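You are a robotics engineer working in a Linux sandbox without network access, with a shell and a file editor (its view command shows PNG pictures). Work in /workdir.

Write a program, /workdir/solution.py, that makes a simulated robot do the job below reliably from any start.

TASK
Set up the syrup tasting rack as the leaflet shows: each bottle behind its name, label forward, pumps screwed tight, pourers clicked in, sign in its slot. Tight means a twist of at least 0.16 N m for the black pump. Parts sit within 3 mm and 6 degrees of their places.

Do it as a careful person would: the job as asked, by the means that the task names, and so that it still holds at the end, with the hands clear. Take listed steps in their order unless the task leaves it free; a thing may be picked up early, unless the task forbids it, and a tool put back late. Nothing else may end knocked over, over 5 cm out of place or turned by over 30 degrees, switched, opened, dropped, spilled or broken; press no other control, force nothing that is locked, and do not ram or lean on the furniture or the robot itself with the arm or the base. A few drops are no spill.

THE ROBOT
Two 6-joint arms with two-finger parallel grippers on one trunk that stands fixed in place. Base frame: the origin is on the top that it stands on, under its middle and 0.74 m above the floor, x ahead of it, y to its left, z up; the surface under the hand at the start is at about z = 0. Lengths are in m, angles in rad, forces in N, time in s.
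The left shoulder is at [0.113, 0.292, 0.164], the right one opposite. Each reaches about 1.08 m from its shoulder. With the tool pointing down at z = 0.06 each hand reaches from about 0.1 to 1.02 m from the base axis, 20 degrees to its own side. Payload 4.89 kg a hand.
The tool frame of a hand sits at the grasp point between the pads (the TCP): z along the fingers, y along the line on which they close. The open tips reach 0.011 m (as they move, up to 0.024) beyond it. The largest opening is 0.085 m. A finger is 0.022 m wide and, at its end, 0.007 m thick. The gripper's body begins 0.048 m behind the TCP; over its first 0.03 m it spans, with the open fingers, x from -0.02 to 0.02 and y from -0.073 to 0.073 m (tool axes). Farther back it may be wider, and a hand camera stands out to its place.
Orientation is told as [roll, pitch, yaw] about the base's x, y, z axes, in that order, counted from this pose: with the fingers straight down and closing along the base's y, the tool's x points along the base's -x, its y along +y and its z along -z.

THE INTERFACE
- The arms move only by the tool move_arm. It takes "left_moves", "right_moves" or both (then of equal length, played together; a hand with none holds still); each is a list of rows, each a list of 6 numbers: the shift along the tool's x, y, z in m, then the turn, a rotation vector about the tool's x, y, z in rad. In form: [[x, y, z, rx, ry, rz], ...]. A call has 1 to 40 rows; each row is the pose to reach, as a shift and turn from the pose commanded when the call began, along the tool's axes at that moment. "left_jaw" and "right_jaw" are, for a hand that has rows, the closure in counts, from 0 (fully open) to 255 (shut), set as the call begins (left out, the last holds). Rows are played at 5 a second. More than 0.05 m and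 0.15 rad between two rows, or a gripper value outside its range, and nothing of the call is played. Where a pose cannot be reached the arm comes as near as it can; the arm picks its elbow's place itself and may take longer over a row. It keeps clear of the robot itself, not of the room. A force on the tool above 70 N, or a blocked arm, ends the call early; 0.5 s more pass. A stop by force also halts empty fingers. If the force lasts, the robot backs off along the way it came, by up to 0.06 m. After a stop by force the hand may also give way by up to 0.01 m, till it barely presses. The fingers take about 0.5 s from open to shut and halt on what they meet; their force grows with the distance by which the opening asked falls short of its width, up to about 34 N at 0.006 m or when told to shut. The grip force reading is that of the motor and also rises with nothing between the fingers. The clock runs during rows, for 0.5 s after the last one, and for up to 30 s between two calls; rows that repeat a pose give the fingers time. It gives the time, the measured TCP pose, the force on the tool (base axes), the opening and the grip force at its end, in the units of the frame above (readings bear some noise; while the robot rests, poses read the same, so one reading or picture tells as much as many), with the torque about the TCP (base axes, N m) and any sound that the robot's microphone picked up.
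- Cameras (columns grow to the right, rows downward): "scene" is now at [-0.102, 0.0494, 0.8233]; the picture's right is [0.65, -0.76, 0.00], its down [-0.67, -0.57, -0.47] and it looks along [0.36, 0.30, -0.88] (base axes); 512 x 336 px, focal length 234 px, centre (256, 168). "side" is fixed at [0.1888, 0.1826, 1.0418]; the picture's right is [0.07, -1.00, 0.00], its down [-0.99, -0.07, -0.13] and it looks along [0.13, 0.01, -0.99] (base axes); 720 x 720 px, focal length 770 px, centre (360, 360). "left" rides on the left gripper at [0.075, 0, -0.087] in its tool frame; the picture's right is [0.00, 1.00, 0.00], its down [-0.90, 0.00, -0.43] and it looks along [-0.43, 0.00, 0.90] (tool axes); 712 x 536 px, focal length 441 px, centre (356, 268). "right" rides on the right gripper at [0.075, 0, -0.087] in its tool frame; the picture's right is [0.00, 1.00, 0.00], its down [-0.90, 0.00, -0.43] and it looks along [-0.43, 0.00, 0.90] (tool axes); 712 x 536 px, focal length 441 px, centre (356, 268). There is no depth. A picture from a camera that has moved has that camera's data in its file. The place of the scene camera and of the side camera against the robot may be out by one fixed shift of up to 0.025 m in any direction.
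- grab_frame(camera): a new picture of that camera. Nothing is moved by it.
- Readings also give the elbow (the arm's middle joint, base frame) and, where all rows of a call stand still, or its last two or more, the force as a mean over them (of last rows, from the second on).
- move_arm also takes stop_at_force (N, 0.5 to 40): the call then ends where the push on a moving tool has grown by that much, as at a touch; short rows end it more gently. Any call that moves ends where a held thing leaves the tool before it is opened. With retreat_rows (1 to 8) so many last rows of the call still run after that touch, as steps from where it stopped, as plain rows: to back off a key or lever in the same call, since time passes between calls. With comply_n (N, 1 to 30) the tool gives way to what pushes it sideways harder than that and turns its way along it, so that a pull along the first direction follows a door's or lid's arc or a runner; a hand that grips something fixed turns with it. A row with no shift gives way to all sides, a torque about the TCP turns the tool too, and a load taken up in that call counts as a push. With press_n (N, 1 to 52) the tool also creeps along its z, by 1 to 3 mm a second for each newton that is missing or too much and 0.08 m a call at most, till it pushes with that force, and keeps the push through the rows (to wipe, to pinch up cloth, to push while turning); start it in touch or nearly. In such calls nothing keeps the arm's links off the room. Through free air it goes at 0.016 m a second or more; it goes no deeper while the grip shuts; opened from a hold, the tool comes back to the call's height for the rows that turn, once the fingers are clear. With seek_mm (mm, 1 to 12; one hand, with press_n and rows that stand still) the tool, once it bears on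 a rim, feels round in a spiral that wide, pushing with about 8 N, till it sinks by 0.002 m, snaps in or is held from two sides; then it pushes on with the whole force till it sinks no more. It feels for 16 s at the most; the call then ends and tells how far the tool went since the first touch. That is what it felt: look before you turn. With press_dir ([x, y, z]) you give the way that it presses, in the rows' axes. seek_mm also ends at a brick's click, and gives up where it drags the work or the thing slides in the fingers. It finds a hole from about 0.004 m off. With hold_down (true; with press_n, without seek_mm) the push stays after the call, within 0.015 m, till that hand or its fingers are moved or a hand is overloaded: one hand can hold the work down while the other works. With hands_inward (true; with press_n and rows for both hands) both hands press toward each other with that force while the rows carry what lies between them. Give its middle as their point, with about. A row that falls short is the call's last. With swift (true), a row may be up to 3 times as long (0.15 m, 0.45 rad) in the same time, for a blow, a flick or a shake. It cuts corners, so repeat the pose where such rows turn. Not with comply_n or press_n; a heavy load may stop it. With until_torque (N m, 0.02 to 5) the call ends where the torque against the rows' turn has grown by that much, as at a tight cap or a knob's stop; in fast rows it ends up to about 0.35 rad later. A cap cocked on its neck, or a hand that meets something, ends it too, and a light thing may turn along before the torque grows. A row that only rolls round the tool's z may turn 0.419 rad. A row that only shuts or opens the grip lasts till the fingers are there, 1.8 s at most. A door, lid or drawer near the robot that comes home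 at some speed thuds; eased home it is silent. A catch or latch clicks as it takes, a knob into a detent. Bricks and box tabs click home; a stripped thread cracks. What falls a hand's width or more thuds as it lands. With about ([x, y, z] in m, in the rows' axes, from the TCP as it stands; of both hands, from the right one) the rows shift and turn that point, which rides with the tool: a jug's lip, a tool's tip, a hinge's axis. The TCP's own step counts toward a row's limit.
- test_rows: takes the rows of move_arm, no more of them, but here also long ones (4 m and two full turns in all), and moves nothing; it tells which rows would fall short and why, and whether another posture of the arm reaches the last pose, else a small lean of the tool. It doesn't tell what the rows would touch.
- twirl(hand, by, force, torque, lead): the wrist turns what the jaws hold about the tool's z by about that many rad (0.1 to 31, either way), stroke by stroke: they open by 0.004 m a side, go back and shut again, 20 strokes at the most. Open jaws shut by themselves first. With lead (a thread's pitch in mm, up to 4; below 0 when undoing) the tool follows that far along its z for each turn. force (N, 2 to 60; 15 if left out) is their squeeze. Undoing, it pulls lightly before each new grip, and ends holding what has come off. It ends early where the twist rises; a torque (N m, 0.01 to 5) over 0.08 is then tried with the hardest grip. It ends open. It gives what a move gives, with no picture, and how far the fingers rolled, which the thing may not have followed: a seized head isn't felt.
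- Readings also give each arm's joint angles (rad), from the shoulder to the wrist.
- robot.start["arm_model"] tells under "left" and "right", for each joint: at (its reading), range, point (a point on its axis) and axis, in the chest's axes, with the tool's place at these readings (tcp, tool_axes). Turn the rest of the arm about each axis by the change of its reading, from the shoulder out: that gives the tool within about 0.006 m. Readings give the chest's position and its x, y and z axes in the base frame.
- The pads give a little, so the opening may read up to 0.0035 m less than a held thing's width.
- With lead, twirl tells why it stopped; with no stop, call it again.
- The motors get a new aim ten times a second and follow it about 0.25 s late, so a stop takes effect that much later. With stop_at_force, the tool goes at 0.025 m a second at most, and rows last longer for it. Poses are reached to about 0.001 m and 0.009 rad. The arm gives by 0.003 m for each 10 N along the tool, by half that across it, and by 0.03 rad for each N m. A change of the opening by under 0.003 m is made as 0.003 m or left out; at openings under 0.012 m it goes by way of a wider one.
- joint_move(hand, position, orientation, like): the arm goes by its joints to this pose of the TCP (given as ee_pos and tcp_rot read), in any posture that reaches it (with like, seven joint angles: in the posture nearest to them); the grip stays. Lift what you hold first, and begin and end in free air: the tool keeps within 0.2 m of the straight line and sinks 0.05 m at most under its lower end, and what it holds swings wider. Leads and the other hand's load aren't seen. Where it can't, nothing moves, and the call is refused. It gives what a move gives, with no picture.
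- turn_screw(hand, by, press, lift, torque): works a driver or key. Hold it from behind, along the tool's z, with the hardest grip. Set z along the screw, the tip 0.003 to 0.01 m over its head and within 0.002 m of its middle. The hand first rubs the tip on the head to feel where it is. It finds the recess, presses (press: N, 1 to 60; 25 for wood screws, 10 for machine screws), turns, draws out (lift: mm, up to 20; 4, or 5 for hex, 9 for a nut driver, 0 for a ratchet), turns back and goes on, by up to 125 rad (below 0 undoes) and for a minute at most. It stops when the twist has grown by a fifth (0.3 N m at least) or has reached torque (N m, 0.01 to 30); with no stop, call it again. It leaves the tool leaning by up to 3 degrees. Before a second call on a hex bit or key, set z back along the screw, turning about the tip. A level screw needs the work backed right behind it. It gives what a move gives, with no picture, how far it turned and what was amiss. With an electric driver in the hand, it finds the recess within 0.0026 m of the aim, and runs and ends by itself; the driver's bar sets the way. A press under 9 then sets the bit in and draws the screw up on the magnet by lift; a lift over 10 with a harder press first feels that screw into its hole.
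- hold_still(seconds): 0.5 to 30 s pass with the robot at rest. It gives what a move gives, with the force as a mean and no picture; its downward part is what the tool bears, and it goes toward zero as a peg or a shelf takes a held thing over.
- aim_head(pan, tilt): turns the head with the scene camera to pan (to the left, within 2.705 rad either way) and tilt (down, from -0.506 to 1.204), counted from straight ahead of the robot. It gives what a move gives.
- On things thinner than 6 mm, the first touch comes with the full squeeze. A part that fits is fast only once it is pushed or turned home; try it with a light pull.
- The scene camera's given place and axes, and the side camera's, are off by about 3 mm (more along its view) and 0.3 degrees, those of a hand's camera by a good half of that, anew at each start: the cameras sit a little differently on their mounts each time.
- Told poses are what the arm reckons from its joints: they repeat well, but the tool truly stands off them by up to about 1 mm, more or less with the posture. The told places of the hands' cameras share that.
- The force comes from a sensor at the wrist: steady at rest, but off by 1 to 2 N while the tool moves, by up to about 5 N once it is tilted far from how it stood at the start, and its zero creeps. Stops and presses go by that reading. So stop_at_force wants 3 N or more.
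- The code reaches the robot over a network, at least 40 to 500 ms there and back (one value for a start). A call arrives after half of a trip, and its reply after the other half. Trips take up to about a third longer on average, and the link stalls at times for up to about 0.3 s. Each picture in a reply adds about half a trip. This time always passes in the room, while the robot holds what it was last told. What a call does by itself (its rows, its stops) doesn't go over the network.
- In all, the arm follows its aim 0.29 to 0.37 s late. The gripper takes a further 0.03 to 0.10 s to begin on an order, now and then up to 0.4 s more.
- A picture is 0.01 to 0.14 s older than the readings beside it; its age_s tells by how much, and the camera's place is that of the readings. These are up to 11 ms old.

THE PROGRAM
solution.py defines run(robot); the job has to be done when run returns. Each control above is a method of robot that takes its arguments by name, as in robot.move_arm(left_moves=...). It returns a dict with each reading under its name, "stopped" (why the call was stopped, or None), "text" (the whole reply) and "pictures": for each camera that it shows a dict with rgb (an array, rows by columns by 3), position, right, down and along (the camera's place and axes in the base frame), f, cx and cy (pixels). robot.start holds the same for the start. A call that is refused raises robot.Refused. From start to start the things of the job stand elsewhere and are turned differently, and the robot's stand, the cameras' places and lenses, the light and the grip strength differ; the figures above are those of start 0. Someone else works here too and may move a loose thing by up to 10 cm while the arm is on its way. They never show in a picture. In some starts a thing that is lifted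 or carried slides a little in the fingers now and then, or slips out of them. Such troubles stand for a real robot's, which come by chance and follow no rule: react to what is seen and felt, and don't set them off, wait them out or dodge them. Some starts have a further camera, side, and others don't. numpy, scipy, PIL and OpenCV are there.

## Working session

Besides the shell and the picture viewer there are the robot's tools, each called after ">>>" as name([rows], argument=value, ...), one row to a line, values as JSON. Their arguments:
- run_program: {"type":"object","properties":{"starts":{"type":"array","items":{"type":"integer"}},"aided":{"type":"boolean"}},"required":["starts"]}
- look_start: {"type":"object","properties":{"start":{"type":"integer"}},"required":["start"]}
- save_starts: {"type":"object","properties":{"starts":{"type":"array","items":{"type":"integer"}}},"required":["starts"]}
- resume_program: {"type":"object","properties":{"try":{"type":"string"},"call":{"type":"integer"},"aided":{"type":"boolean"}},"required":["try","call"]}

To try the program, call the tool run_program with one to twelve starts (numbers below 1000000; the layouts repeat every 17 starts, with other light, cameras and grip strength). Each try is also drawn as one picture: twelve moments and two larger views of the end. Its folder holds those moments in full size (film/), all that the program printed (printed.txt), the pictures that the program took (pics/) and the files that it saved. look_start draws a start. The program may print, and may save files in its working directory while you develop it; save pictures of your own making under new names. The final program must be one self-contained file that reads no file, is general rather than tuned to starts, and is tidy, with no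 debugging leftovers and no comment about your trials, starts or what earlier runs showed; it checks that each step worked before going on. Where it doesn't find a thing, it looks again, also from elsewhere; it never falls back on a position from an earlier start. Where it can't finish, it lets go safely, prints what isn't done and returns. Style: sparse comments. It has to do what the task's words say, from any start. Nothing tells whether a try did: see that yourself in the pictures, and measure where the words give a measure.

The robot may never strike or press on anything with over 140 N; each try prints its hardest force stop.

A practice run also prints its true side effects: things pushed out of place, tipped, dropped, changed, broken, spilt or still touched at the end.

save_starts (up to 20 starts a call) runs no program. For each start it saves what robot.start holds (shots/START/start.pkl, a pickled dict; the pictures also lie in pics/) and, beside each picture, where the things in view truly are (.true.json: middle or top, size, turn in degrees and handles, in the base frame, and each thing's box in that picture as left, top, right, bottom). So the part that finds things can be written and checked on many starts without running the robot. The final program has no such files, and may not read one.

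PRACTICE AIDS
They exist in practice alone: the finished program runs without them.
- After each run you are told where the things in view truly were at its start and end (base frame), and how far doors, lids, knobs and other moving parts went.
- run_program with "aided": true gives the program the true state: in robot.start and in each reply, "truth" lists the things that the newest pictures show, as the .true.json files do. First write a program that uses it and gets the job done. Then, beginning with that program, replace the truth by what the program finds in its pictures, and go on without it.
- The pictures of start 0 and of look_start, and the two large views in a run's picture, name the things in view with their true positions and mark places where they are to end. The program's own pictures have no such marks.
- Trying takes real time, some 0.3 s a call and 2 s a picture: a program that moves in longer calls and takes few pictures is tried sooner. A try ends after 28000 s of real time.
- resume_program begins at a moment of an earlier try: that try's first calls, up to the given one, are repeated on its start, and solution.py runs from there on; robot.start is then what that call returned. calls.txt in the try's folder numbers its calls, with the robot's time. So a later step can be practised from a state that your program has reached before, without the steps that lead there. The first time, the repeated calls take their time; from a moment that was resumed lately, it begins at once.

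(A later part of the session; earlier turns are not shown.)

View /workdir/runs/022_start111/film.png

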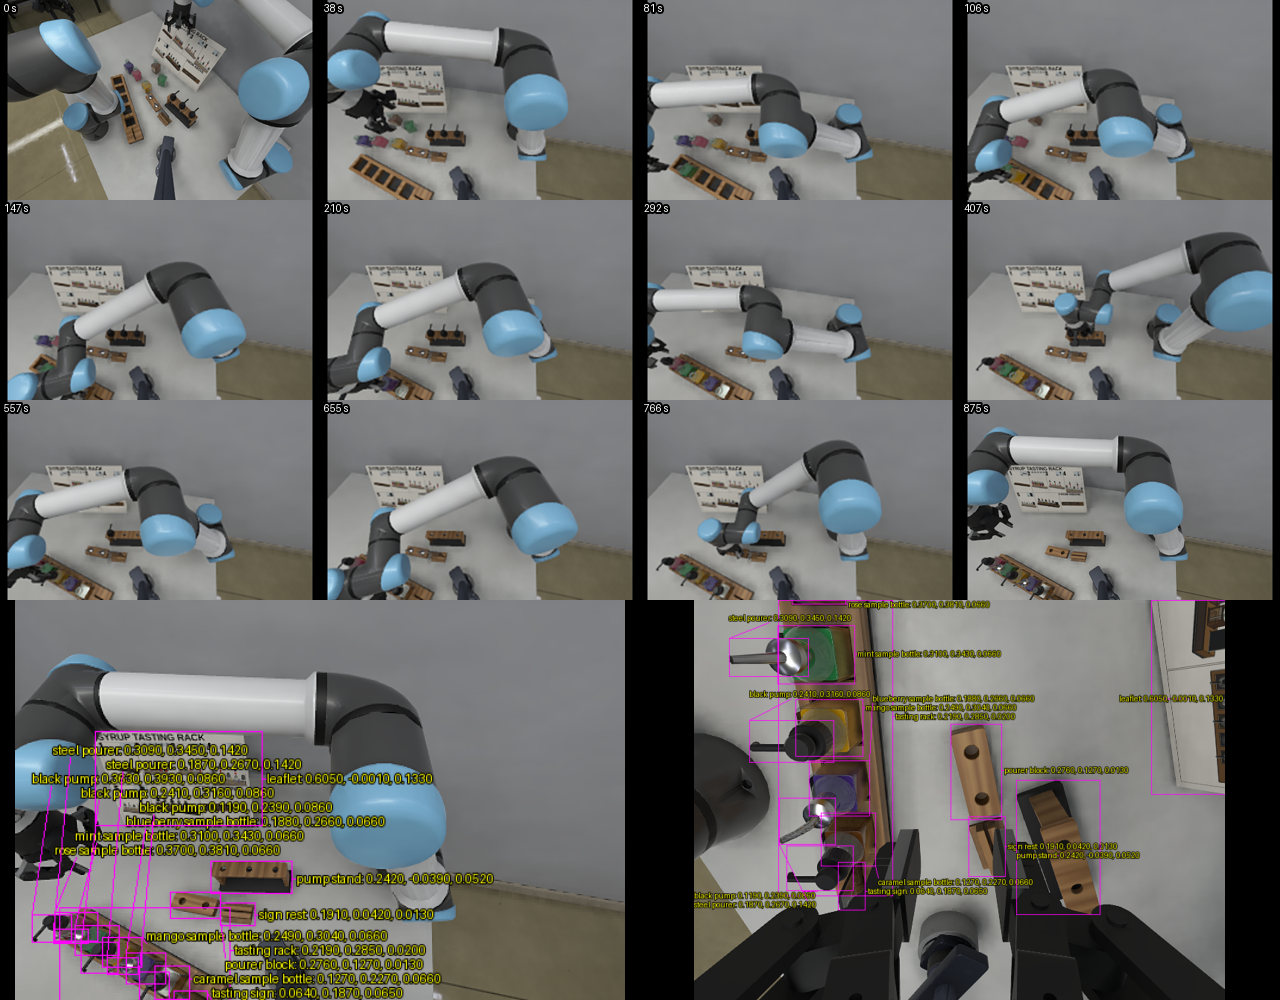

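```bash
cd /workdir && ls && cat build.sh && wc -l fin/*.py && cat fin/a_geom.py fin/b_arm.py
```

```text
__pycache__
build.sh
cache
dev
fin
old
pics
runs
shots
solution.py
src
start0
v
#!/bin/sh
cd /workdir; cat fin/[a-z]_*.py $1 > solution.py && python -c "exec(open('solution.py').read())" && wc -l solution.py
   66 fin/a_geom.py
  149 fin/b_arm.py
  193 fin/c_view.py
  216 fin/d_things.py
  119 fin/e_scene.py
  311 fin/f_job.py
 1054 total
"""Sets up the syrup tasting rack: bottles first, then pumps, pourers and the sign."""
from dataclasses import dataclass

import cv2
import numpy as np
from scipy.spatial.transform import Rotation

rad = np.radians
inv = np.linalg.inv
norm = np.linalg.norm


class Trouble(Exception):
    """A step could not be done."""


# ---------------------------------------------------------------- poses (4 x 4)

def pose(rotation=np.eye(3), position=(0, 0, 0)):
    result = np.eye(4)
    result[:3, :3] = rotation
    result[:3, 3] = position
    return result


def shift(x=0.0, y=0.0, z=0.0):
    return pose(position=(x, y, z))


def turn(x=0.0, y=0.0, z=0.0):
    return pose(Rotation.from_rotvec((x, y, z)).as_matrix())


def upright(x, y, z, yaw):
    return shift(x, y, z) @ turn(z=yaw)


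def as_row(p):
    return np.r_[p[:3, 3], Rotation.from_matrix(p[:3, :3]).as_rotvec()]


def from_row(row):
    return shift(*row[:3]) @ turn(*row[3:])


def apply(p, points):
    return np.asarray(points) @ p[:3, :3].T + p[:3, 3]


def yaw_of(p):
    return np.arctan2(p[1, 0] - p[0, 1], p[0, 0] + p[1, 1])


def wrap(angle):
    return (angle + np.pi) % (2 * np.pi) - np.pi


def apart(a, b):
    return norm(a[:2, 3] - b[:2, 3])


def at_height(p, z):
    return shift(z=z - p[2, 3]) @ p


DOWN = turn(y=np.pi)


# ---------------------------------------------------------------- arms

MIRROR = np.diag([1.0, -1, 1, 1])
FLANGE = pose(np.array([[-1.0, 0, 0], [0, 0, 1], [0, 1, 0]]))
BASE = np.array([0.06, -0.42, 0.164])
UPPER, FORE, OFFSET, WRIST, TOOL = 0.425, 0.392, 0.134, 0.1, 0.242
ROLL_LIMIT = 3.0
FULL_OPENING = 0.085
LEFT_PARKED = (-2.6, 0.0, 1.4, 1.4, 1.571, -1.0)


def forward(q):
    """Tool pose of the right arm; the left arm is its mirror image."""
    return (shift(*BASE) @ turn(z=q[0]) @ shift(y=OFFSET) @ turn(y=q[1]) @ shift(z=UPPER)
            @ turn(y=q[2]) @ shift(z=FORE) @ turn(y=-q[3]) @ shift(x=WRIST) @ turn(x=-q[4])
            @ shift(y=TOOL) @ turn(y=q[5]) @ FLANGE)


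def joints_for(p):
    """Joint angles of the right arm, elbow up, or None where the elbow would be about straight."""
    w = p[:3, 3] - TOOL * p[:3, 2] - BASE
    pan = np.arctan2(w[1], w[0]) - np.arcsin(OFFSET / max(np.hypot(w[0], w[1]), OFFSET))
    z, w = apply(turn(z=-pan), [p[:3, 2], w])
    tilt, pitch = np.arccos(np.clip(z[1], -1, 1)), np.arctan2(-z[0], -z[2])
    x, y = w[0] - WRIST * np.cos(pitch), w[2] + WRIST * np.sin(pitch)
    c = (x * x + y * y - UPPER ** 2 - FORE ** 2) / (2 * UPPER * FORE)
    if abs(c) > np.cos(0.2):
        return None
    elbow = np.arccos(c)
    lift = np.arctan2(x, y) - np.arctan2(FORE * np.sin(elbow), UPPER + FORE * c)
    rest = inv(turn(z=pan) @ turn(y=pitch) @ turn(x=-tilt)) @ p @ FLANGE.T
    return np.array([wrap(pan), lift, elbow, lift + elbow - pitch, tilt, np.arctan2(rest[0, 2], rest[0, 0])])


def outward(p):
    way = p[:2, 3] - BASE[:2]
    return way / norm(way)


def eased(p, pivot=None):
    """The tool pose, leant about the pivot as far as it takes to be in reach."""
    out, centre = outward(p), shift(*(p if pivot is None else pivot)[:3, 3])
    for lean in np.arange(0, 0.9, 0.004):
        leant = centre @ turn(lean * out[1], -lean * out[0]) @ inv(centre) @ p
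        if joints_for(leant) is not None:
            return leant
    raise Trouble("a place is out of reach")


def workable(p):
    q = joints_for(p)
    return q is not None and abs(q[5]) < ROLL_LIMIT


class Arm:
    """Moves one hand. Rows count from the commanded pose, which is tracked in `aim`."""

    def __init__(self, robot, hand, reading):
        self.robot, self.hand, self.reading = robot, hand, reading
        self.aim = self.pose()
        self.clicked, self.stopped = False, None

    def read(self, name):
        return np.array(self.reading[f"{self.hand}_{name}"])

    def pose(self):
        return pose(Rotation.from_euler("xyz", self.read("tcp_rot")).as_matrix(), self.read("ee_pos")) @ DOWN

    def joints(self):
        return np.delete(self.read("joint angles"), 2)

    def take_reading(self, reading):
        self.reading = reading
        self.clicked |= any(line.startswith("heard") and "snap" in line for line in reading["text"].splitlines())

    def settle(self):
        self.take_reading(self.robot.hold_still(seconds=0.5))

    def play(self, poses, opening=None, **options):
        """Plays tool poses as rows; returns whether a touch or a twist that was asked for ended them."""
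        for i in range(0, len(poses), 22):
            rows = poses[i:i + 22]
            order = {f"{self.hand}_moves": [as_row(inv(self.aim) @ p).tolist() for p in rows]}
            if opening is not None:
                order[f"{self.hand}_jaw"] = int(round(255 * (1 - opening / FULL_OPENING)))
            self.take_reading(self.robot.move_arm(**order, **options))
            stopped = self.stopped = self.reading["stopped"]
            error = as_row(inv(rows[-1]) @ self.pose())
            if stopped or "press_n" in options or norm(error[:3]) > 0.015:
                self.aim = self.pose()
            else:
                free = norm(self.read("contact_force")) < 6
                self.aim = rows[-1] @ from_row(error * (0.25 if free else 0))
            if stopped and ("left the tool" in stopped or not {"stop_at_force", "until_torque"} & set(options)):
                raise Trouble(stopped)
            if stopped:
                return True
        return False

    def jaws(self, opening):
        self.play([self.aim] * 3, opening)
        return float(self.read("opening"))

    def follow(self, path, step=0.036, **options):
        """Plays path(t), t from 0 to 1, in as many rows as the limits ask."""
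        count = 1
        while True:
            poses = [path(k / count) for k in range(1, count + 1)]
            steps = np.array([as_row(inv(a) @ b) for a, b in zip([path(0)] + poses, poses)])
            excess = max(norm(steps[:, :3], axis=1).max() / step, norm(steps[:, 3:], axis=1).max() / 0.12)
            if excess <= 1 or count > 150:
                return self.play(poses, **options)
            count = max(count + 1, int(count * min(excess, 3)))

    def line(self, goal, pivot=None, **options):
        """Straight to the goal, the wrist turning the way that its range allows."""
        start, now, then = self.aim, self.joints(), joints_for(eased(goal, pivot))
        yaws = [yaw_of(p @ DOWN) for p in (start, goal)]
        swing = wrap(yaws[1] - yaws[0])
        if abs(swing) > 0.1 or apart(start, goal) > 0.03:
            swing += 2 * np.pi * round((then[0] - then[5] - now[0] + now[5] - swing) / (2 * np.pi))
        first, last = (pose((turn(z=-yaw) @ p)[:3, :3]) for yaw, p in zip(yaws, (start, goal)))
        tilt = as_row(inv(first) @ last)
        return self.follow(lambda t: eased(
            upright(*(start[:3, 3] + t * (goal[:3, 3] - start[:3, 3])), yaws[0] + t * swing)
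            @ first @ from_row(tilt * t), pivot), **options)

    def lift(self, by, **options):
        return self.line(shift(z=by) @ self.aim, **options)

    def rise(self, z):
        if self.aim[2, 3] < z - 0.003:
            self.line(at_height(self.aim, z))

    def travel(self, goal, z, pivot=None, opening=None):
        """Up to the height z, across and down to the goal."""
        self.rise(z)
        self.line(at_height(goal, max(z, goal[2, 3])), opening=opening)
        if goal[2, 3] < z - 0.003:
            self.line(goal, pivot)


def park_left(robot, reading):
    left = Arm(robot, "left", reading)
    start = left.joints()
    left.follow(lambda t: MIRROR @ forward(start + t * (LEFT_PARKED - start)) @ MIRROR)
    return left.reading
```

```bash
cd /workdir && cat fin/c_view.py fin/d_things.py
```

```text
# ---------------------------------------------------------------- pictures
# A cue is a mix of the colour channels that is higher on a thing than beside it.

WARM = (1.0, 0.0, -1.0)
COOL = (-1.0, 0.0, 1.0)
STEEL = (-1.0, 0.0, 0.2)
DARK = (-0.33, -0.34, -0.33)
PALE = (0.33, 0.34, 0.33)
CHROMA = np.array([[0.866, -0.866, 0.0], [0.5, 0.5, -1.0]])


def tint(hue):
    return tuple(np.array([np.cos(hue), np.sin(hue)]) @ CHROMA)


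def hue_saturation_level(rgb):
    u, w = np.moveaxis(rgb @ CHROMA.T, -1, 0)
    level = rgb.mean(-1)
    return np.arctan2(w, u), np.hypot(u, w) / (level + 0.02), level


def finger_outline(opening):
    y, tip = opening / 2, 0.0225 - 0.0125 * (opening / FULL_OPENING) ** 2
    return np.array([(0.012, y + 0.009, tip), (0.012, y - 0.001, tip), (-0.012, y - 0.001, tip),
                     (-0.012, y - 0.001, -0.06), (0.02, 0.1, -0.06), (0.006, y + 0.034, tip - 0.034),
                     (0.006, y + 0.021, tip - 0.03), (0.007, y + 0.017, tip - 0.008)])


class View:
    """A picture of the hand camera, balanced so that the table top reads 1 in each channel."""

    def __init__(self, picture, tool, opening, mount):
        self.tool, self.focal = tool, picture["f"]
        self.centre = np.array([picture["cx"], picture["cy"]]) - 0.5
        self.camera = pose(np.c_[picture["right"], picture["down"], picture["along"]], picture["position"]) @ mount
        rgb = np.asarray(picture["rgb"], np.float32)
        free = np.pad(np.ones(np.array(rgb.shape[:2]) - 4, np.float32), 2)
        for side in (1, -1):
            outline = self.project(apply(tool, finger_outline(opening) * (1, side, 1)))
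            cv2.fillPoly(free, [np.int32(outline.round())], 0)
        pixels = rgb[free > 0][::7]
        darkest = pixels.min(1)
        self.image = np.dstack([rgb / np.median(pixels[darkest >= np.median(darkest)], 0), free])

    def project(self, points):
        local = apply(inv(self.camera), points)
        return self.centre + self.focal * local[..., :2] / np.maximum(local[..., 2:], 1e-3)

    def sample(self, pixels):
        """Colours at a grid of pixel places, and which of them are in the picture and clear of the fingers."""
        values = cv2.remap(self.image, np.float32(pixels), None, cv2.INTER_LINEAR)
        return values[..., :3], values[..., 3] > 0.99

    def hidden(self, points, columns):
        if len(columns) == 0:
            return np.zeros(len(points), bool)
        ray = self.camera[:3, 3] - points
        below = (columns[:, 2] - points[:, 2:]) / ray[:, 2:]
        ray, offset = ray[:, None, :2], columns[:, :2] - points[:, None, :2]
        nearest = np.clip((offset * ray).sum(2) / ((ray * ray).sum(2) + 1e-9), 0, np.clip(below, 0, 1))
        return ((below > 0) & (norm(offset - nearest[..., None] * ray, axis=2) < columns[:, 3])).any(1)


# ---------------------------------------------------------------- outlines
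# A shape is a table of edge points: place, direction, the normals of the two faces that meet there, cue.
# An edge shows where just one of its faces looks at the camera.

def rectangle(width, depth, corner=0.0):
    arc = np.linspace(0, np.pi / 2, 4 if corner else 1)
    return np.vstack([np.c_[x * (width / 2 - corner) + corner * np.cos(arc + k * np.pi / 2),
                            y * (depth / 2 - corner) + corner * np.sin(arc + k * np.pi / 2)]
                      for k, (x, y) in enumerate(((1, 1), (-1, 1), (-1, -1), (1, -1)))])


def circle(diameter):
    angles = np.arange(24) * np.pi / 12
    return diameter / 2 * np.c_[np.cos(angles), np.sin(angles)]


def edge(start, end, left, right, cue, pitch):
    start, end = np.array(start), np.array(end)
    count = max(1, round(norm(end - start) / pitch))
    places = start + (np.arange(count)[:, None] + 0.5) / count * (end - start)
    return np.c_[places, np.tile(np.r_[(end - start) / norm(end - start), left, right, cue], (count, 1))]


def patch(corners, z, cue, pitch=0.003):
    return np.vstack([edge((*a, z), (*b, z), (0, 0, 1), (0, 0, 0), cue, pitch)
                      for a, b in zip(corners, np.roll(corners, -1, 0))])


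def prism(corners, bottom, top, cue, pitch=0.003, ends=(1, 1)):
    sides = np.roll(corners, -1, 0) - corners
    normals = np.c_[sides[:, 1], -sides[:, 0], np.zeros(len(sides))] / norm(sides, axis=1)[:, None]
    edges = []
    for a, side, before, normal in zip(corners, sides, np.roll(normals, 1, 0), normals):
        edges.append(edge((*a, bottom), (*a, top), before, normal, cue, pitch))
        if ends[0]:
            edges.append(edge((*a, bottom), (*(a + side), bottom), normal, (0, 0, -1), cue, pitch))
        if ends[1]:
            edges.append(edge((*a, top), (*(a + side), top), (0, 0, 1), normal, cue, pitch))
    return np.vstack(edges)


def moved(p, shape):
    vectors = shape[:, 3:12].reshape(-1, 3) @ p[:3, :3].T
    return np.c_[apply(p, shape[:, :3]), vectors.reshape(-1, 9), shape[:, 12:]]


def rod(start, end, diameter, cue, pitch=0.002):
    way = np.subtract(end, start)
    frame = pose(Rotation.align_vectors([way], [(0, 0, 1)])[0].as_matrix(), start)
    return moved(frame, prism(circle(diameter), 0, norm(way), cue, pitch, ends=(0, 0)))


# ---------------------------------------------------------------- fitting outlines to pictures

STEP = 0.5


def contrasts(view, shape, p, columns, reach):
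    """For each edge point in sight: the contrast along its normal, and how motions shift it there."""
    shape = moved(p, shape)
    to_camera = view.camera[:3, 3] - shape[:, :3]
    left, right = ((shape[:, k:k + 3] * to_camera).sum(1) > 0 for k in (6, 9))
    shape[right, 3:6] *= -1
    shape = shape[left != right]
    shape = shape[~view.hidden(shape[:, :3], columns)]
    pixels = view.project(shape[:, :3])
    if len(shape) == 0:
        return np.zeros((0, 2 * reach + 1)), np.zeros((0, 12))
    along = view.project(shape[:, :3] + 1e-4 * shape[:, 3:6]) - pixels
    along /= norm(along, axis=1)[:, None] + 1e-12
    out = along[:, ::-1] * (-1, 1)
    line = pixels[:, None] + STEP * np.arange(-reach - 2, reach + 3)[:, None] * out[:, None]
    samples = [view.sample(line + k * along[:, None]) for k in (-1.5, 0, 1.5)]
    level = (np.mean([rgb for rgb, _ in samples], 0) * shape[:, None, 12:]).sum(2)
    free = np.all([free for _, free in samples], 0)
    contrast = np.maximum(level[:, :-4] - level[:, 4:], 0) * free[:, :-4] * free[:, 4:]
    local = apply(inv(view.camera), shape[:, :3])
    slope = np.c_[out, -(out * local[:, :2]).sum(1) / local[:, 2]] * view.focal / local[:, 2:] / STEP
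    own = slope @ (inv(view.camera) @ p)[:3, :3]
    motion = np.c_[own, np.cross(apply(inv(p), shape[:, :3]), own), -slope, -np.cross(local, slope)]
    seen = free[:, reach] & free[:, reach + 4]
    return contrast[seen], motion[seen]


def gather(views, shape, p, columns, reach):
    tables = [contrasts(view, shape, p, columns, reach) for view in views]
    return [np.vstack(column) for column in zip(*tables)]


def strength(contrast):
    return contrast ** 2 / (contrast ** 2 + 0.05 ** 2)


def search(views, shape, p, spread, columns):
    """The pose with the most edge support among many trials round p."""
    rng, reach, total = np.random.default_rng(0), 60, np.zeros(6)
    for scale in (1.0, 0.5, 0.25, 0.12):
        contrast, motion = gather(views, shape, p @ from_row(total), columns, reach)
        if len(contrast) < 8:
            break
        trials = rng.normal(size=(1200, 6)) * spread * scale
        trials[0] = 0
        shifts = trials @ motion[:, :6].T
        blur = max(0.2 * np.sqrt(np.mean(shifts ** 2)), 0.6)
        support = cv2.GaussianBlur(np.pad(strength(contrast), ((0, 0), (1, 1))), (0, 1), blur, sigmaY=0.01)
        score = support[np.arange(len(support)), np.clip(shifts.round().astype(int) + reach + 1, 0, 2 * reach + 2)].mean(1)
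        total += trials[np.argmax(score - 0.004 * (((total + trials) / (spread + 1e-9)) ** 2).sum(1))]
    return p @ from_row(total)


def fit(views, shape, start, spread, columns=(), mount_spread=np.zeros(6)):
    """Returns the shape's pose, the share of its edges that show, and a correction of the camera's mount."""
    spreads = np.r_[spread, mount_spread] + 1e-9
    p, mount, reach = search(views, shape, start, np.array(spread), columns), np.eye(4), 12
    offsets = np.arange(-reach, reach + 1)
    for width in (4, 3, 3, 2, 2, 2, 2):
        contrast, motion = gather(views, shape, p, columns, reach)
        if len(contrast) < 8:
            return start, 0.0, mount
        pull = contrast ** 2 * np.exp(-0.5 * (offsets / width) ** 2)
        miss = pull @ offsets / (pull.sum(1) + 1e-12)
        weighted = motion.T * strength(np.sqrt(pull.max(1))) / (1 + (miss / 2) ** 2) / 9
        drift = np.r_[as_row(inv(start) @ p), as_row(mount)]
        step = np.linalg.solve(weighted @ motion + np.diag(spreads ** -2), weighted @ (1.5 * miss) - drift / spreads ** 2)
        p, mount = p @ from_row(step[:6]), mount @ from_row(step[6:])
        for view in views:
            view.camera = view.camera @ from_row(step[6:])
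    return p, strength(contrast[:, reach - 1:reach + 2].max(1)).sum() / (len(contrast) + 10), mount


# ---------------------------------------------------------------- finding things on the table

CELL = 0.0025
TABLE = np.stack(np.meshgrid(np.arange(-0.1, 0.8, CELL), np.arange(-0.3, 0.65, CELL)), -1)


def flat(xy, yaw, z=0.0):
    return xy, xy, z, 0, 0, yaw


def coloured(hue, tolerance, least, most=9.0):
    def test(rgb):
        hues, saturation, level = hue_saturation_level(rgb)
        return (abs(wrap(hues - rad(hue))) < rad(tolerance)) & (saturation > least) & (saturation < most) & (level > 0.22)
    return test


def is_black(rgb):
    _, saturation, level = hue_saturation_level(rgb)
    return (level < 0.42) & (saturation < 0.25)


def chart(views, z, test):
    """How well the views agree, from -1 to 1, that the points at this height pass the test."""
    points = np.dstack([TABLE, np.full(TABLE.shape[:2], z)])
    votes = count = 0
    for view in views:
        rgb, free = view.sample(view.project(points))
        free &= rgb.min(-1) < 1.15
        votes, count = votes + free * (2.0 * test(rgb) - 1), count + free
    return np.float32(votes / (count + 0.7))


def scan(values, size, holes, yaws, columns):
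    """Where a slab of this size with square holes (x, width) best matches the chart, outside the columns."""
    cells = int((np.hypot(*size) / 2 + 0.017) / CELL)
    grid = CELL * np.stack(np.meshgrid(*[np.arange(-cells, cells + 1)] * 2), -1)
    barred = np.zeros(values.shape, bool)
    for column in columns:
        barred |= norm(TABLE - column[:2], axis=2) < column[3] + 0.012
    best = (-9.0, None)
    for yaw in yaws:
        local = grid @ turn(z=yaw)[:2, :2]
        inside, near = ((abs(local) < np.array(size) / 2 + margin).all(2) for margin in (0, 0.012))
        for x, width in holes:
            inside &= (abs(local - (x, 0)) > width / 2).any(2)
        kernel = inside / inside.sum() - (near & ~inside) / (near & ~inside).sum()
        score = cv2.filter2D(values, -1, np.float32(kernel), borderType=cv2.BORDER_CONSTANT) - 9 * barred
        cell = np.unravel_index(np.argmax(score), score.shape)
        if score[cell] > best[0]:
            best = (score[cell], upright(*TABLE[cell], 0, yaw))
    return best[1]


def best_fit(views, shape, starts, spread, columns, enough=0.55):
    """Fits from one start after another till one is good; None where none shows the shape."""
    best, best_share = None, 0.33
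    for start in starts:
        p, share, _ = fit(views, shape, start, spread, columns)
        if share > best_share:
            best, best_share = p, share
        if share > enough:
            break
    return best


def candidates(values, size, holes, yaws, columns):
    columns = list(columns)
    for _ in range(4):
        p = scan(values, size, holes, yaws, columns)
        columns.append((*p[:3, 3], 0.008))
        yield p


# ---------------------------------------------------------------- the things
# Each thing's frame has its front along -y. Columns (x, y, radius, top) stand for its bulk.

POCKETS = (-0.180, -0.108, -0.036, 0.036, 0.108)
SLOT = 0.183
SYRUPS = {"rose": (16, 25, 0.12), "mint": (168, 25, 0.1), "mango": (75, 9, 0.2),
          "blueberry": (274, 25, 0.1), "caramel": (53, 10, 0.1, 0.34)}
is_wood = coloured(59, 8, 0.27)


def row_of_columns(half, radius, top):
    return [(x, 0, radius, top) for x in np.linspace(-half, half, int(2 * half / radius) + 2)]


def placed_columns(p, columns):
    columns = np.array(columns, float)
    return np.c_[apply(p, columns[:, [0, 1, 3]]), columns[:, 2]]


@dataclass(frozen=True, eq=False)
class Holder:
    name: str
    size: tuple
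    level: float        # where its wood is looked for
    places: tuple
    hole: float
    shape: np.ndarray
    columns: list


RACK = Holder("rack", (0.44, 0.08), 0.04, POCKETS, 0.052, np.vstack(
    [prism(rectangle(0.44, 0.08), 0.02, 0.04, WARM, 0.006, ends=(0, 1)),
     patch(rectangle(0.066, 0.005) + (SLOT, 0), 0.038, COOL, 0.006)]
    + [patch(rectangle(0.0515, 0.0515) + (x, 0), 0.038, COOL, 0.006) for x in POCKETS]),
    row_of_columns(0.18, 0.042, 0.04))
STAND = Holder("pump stand", (0.194, 0.04), 0.103, (-0.068, 0.0, 0.068), 0.03,
               prism(rectangle(0.194, 0.04, 0.004), 0.098, 0.103, WARM, 0.005), row_of_columns(0.075, 0.024, 0.103))
BLOCK = Holder("pourer block", (0.12, 0.044), 0.025, (-0.033, 0.033), 0.024,
               prism(rectangle(0.12, 0.044, 0.004), 0.0, 0.025, WARM, 0.004), row_of_columns(0.04, 0.024, 0.025))
REST = Holder("sign rest", (0.08, 0.045), 0.015, (0.0,), 0.0, np.vstack(
    [prism(rectangle(0.08, 0.05), 0.0, 0.006, WARM, 0.004, ends=(1, 0)),
     prism(rectangle(0.08, 0.027), 0.012, 0.026, WARM, 0.004, ends=(0, 1))]), row_of_columns(0.02, 0.022, 0.026))
HOLDERS = (RACK, STAND, BLOCK, REST)
ROBOT_COLUMNS = np.array([(0, 0, 1.0, 0.03), (BASE[0], -BASE[1], 0.23, 0.06)])


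def grips(height, *yaws, lean=0.0):
    return [upright(0, 0, height, rad(yaw)) @ turn(y=lean) @ DOWN for yaw in yaws]


@dataclass(frozen=True, eq=False)
class Kind:
    grips: list         # tool poses in the part's frame, best first
    opening: float
    width: float
    holder: Holder
    rest: float         # height of its origin where it is supplied
    seat: float         # height of its origin where it bears in the rack
    mouth: float        # height of the opening that it enters
    depth: float        # how far it goes in
    touch: float        # the push that tells that it bears
    play: tuple         # how it may slide in the fingers, in the tool's axes
    shape: np.ndarray
    columns: list


FRONT = shift(y=-0.025) @ turn(x=np.pi / 2)
BOTTLE = Kind(grips(0.118, 90, 75, 105, 60, 120), 0.05, 0.024, None, 0.0, 0.01, 0.04, 0.03, 9,
              (0.002, 0.0007, 0.003, 0.004, 0.03, 0.05),
              moved(FRONT, np.vstack([patch(rectangle(0.041, 0.0385) + (0, 0.0513), 0, PALE, 0.002),
                                      patch(rectangle(0.041, 0.0076) + (0, 0.059), 0, DARK, 0.002)])),
              [(0, 0, 0.031, 0.085), (0, 0, 0.013, 0.112)])
PUMP = Kind(grips(0.026, -90, -110, -70, 90, 70, 110), 0.055, 0.034, STAND, 0.103, 0.1142, 0.122, 0.088, 5,
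            (0.002, 0.0007, 0.003, 0.004, 0.03, 0.1),
            np.vstack([prism(circle(0.034), 0.0, 0.0195, DARK), prism(circle(0.021), 0.039, 0.041, DARK, ends=(0, 1)),
                       rod((0, -0.015, 0.0346), (0, -0.042, 0.0346), 0.0066, DARK, 0.0015)]),
            [(0, 0, 0.017, 0.022), (0, 0, 0.011, 0.042), (0, -0.025, 0.006, 0.042), (0, -0.042, 0.006, 0.042)])
POURER = Kind(grips(0.025, -90, -110, -70, -130, -50, -150, -30, -170, -10, 170, 10), 0.044, 0.028, BLOCK,
              0.025, 0.123, 0.122, 0.018, 5, (0.0015, 0.0007, 0.002, 0.004, 0.02, 0.15),
              np.vstack([prism(circle(0.0282), 0.0, 0.011, STEEL),
                         rod((0, 0, 0.028), (0, -0.0047, 0.04), 0.007, STEEL, 0.001),
                         rod((0, -0.0047, 0.04), (0, -0.0134, 0.055), 0.0057, STEEL, 0.001)]),
              [(0, 0, 0.014, 0.016), (0, -0.008, 0.011, 0.058)])
SIGN = Kind(grips(0.106, 0, 180) + grips(0.106, 180, lean=0.35), 0.03, 0.004, REST, 0.006, 0.01, 0.04, 0.03, 5,
            (0.002, 0.0005, 0.002, 0.004, 0.02, 0.005),
            np.vstack([prism(rectangle(0.064, 0.004), 0.0, 0.11, DARK, 0.006)]
                      + [edge((x, -0.001, z), (x, 0.001, z), *faces, DARK, 0.0002) for x, z, faces in (
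                             (0.032, 0.0, ((1, 0, 0), (0, 0, -1))), (-0.032, 0.0, ((0, 0, -1), (-1, 0, 0))),
                             (0.032, 0.11, ((0, 0, 1), (1, 0, 0))), (-0.032, 0.11, ((-1, 0, 0), (0, 0, 1))))]),
            row_of_columns(0.029, 0.004, 0.11))


@dataclass(eq=False)
class Part:
    name: str
    kind: Kind
    along: float                # its place along the rack
    pose: np.ndarray = None
    views: tuple = ()           # pictures of it where it now stands
    done: bool = False

    @property
    def syrup(self):
        return patch(rectangle(0.0453, 0.0453, 0.0042), 0.0687, tint(rad(SYRUPS[self.name][0])), 0.002)

    @property
    def shape(self):
        return np.vstack([self.syrup, self.kind.shape]) if self.kind is BOTTLE else self.kind.shape


def label_contrast(view, bottle, columns):
    """How much paler than its band the bottle's front is, and how many pixels the band covers."""
    x, z = np.meshgrid(np.linspace(-0.018, 0.018, 19), np.arange(0.040, 0.0765, 0.001))
    points = apply(bottle @ FRONT, np.dstack([x, z, 0 * x]))
    pixels = view.project(points)
    rgb, free = view.sample(pixels)
    behind = apply(inv(bottle @ FRONT), view.camera[:3, 3])[2] < 0
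    if behind or not free.all() or view.hidden(points[8:30:7, ::6].reshape(-1, 3), columns).any():
        return 0.0, 0.0
    rows, band = np.convolve(rgb.min(2).mean(1), np.ones(5) / 5, "valid"), np.arange(12, 23)
    area = cv2.contourArea(np.float32(pixels[[15, 15, 23, 23], [0, -1, -1, 0]]))
    return (np.minimum(rows[band - 8], rows[band + 7]) - rows[band]).max(), area


def hand_points(opening):
    """Points on the outside of the fingers, the gripper and its camera, in the tool frame."""
    finger = opening / 2 + 0.012
    slices = [(0.011, finger - 0.004, 0.022), (0.011, finger, 0.0), (0.015, finger + 0.008, -0.022),
              (0.02, finger / 2 + 0.04, -0.036), (0.02, 0.073, -0.048)]
    points = [(i * x, j * y, z) for x, y, z in slices for i in (-1, 0, 1) for j in (-1, 1)]
    points += [(i * 0.02, y, -0.048) for i in (-1, 1) for y in np.linspace(-0.06, 0.06, 9)]
    points += [(0.042 * np.cos(a), 0.042 * np.sin(a), -0.074) for a in np.arange(16) * np.pi / 8]
    points += [(x, y, -0.072) for x in (0.055, 0.075, 0.097) for y in (-0.024, -0.008, 0.008, 0.024)]
    return np.array(points)


def clearance(tool, opening, columns):
    points = apply(tool, hand_points(opening))[:, None]
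    beside = norm(points[..., :2] - columns[:, :2], axis=2) - columns[:, 3]
    return np.maximum(beside, points[..., 2] - columns[:, 2]).min()
```

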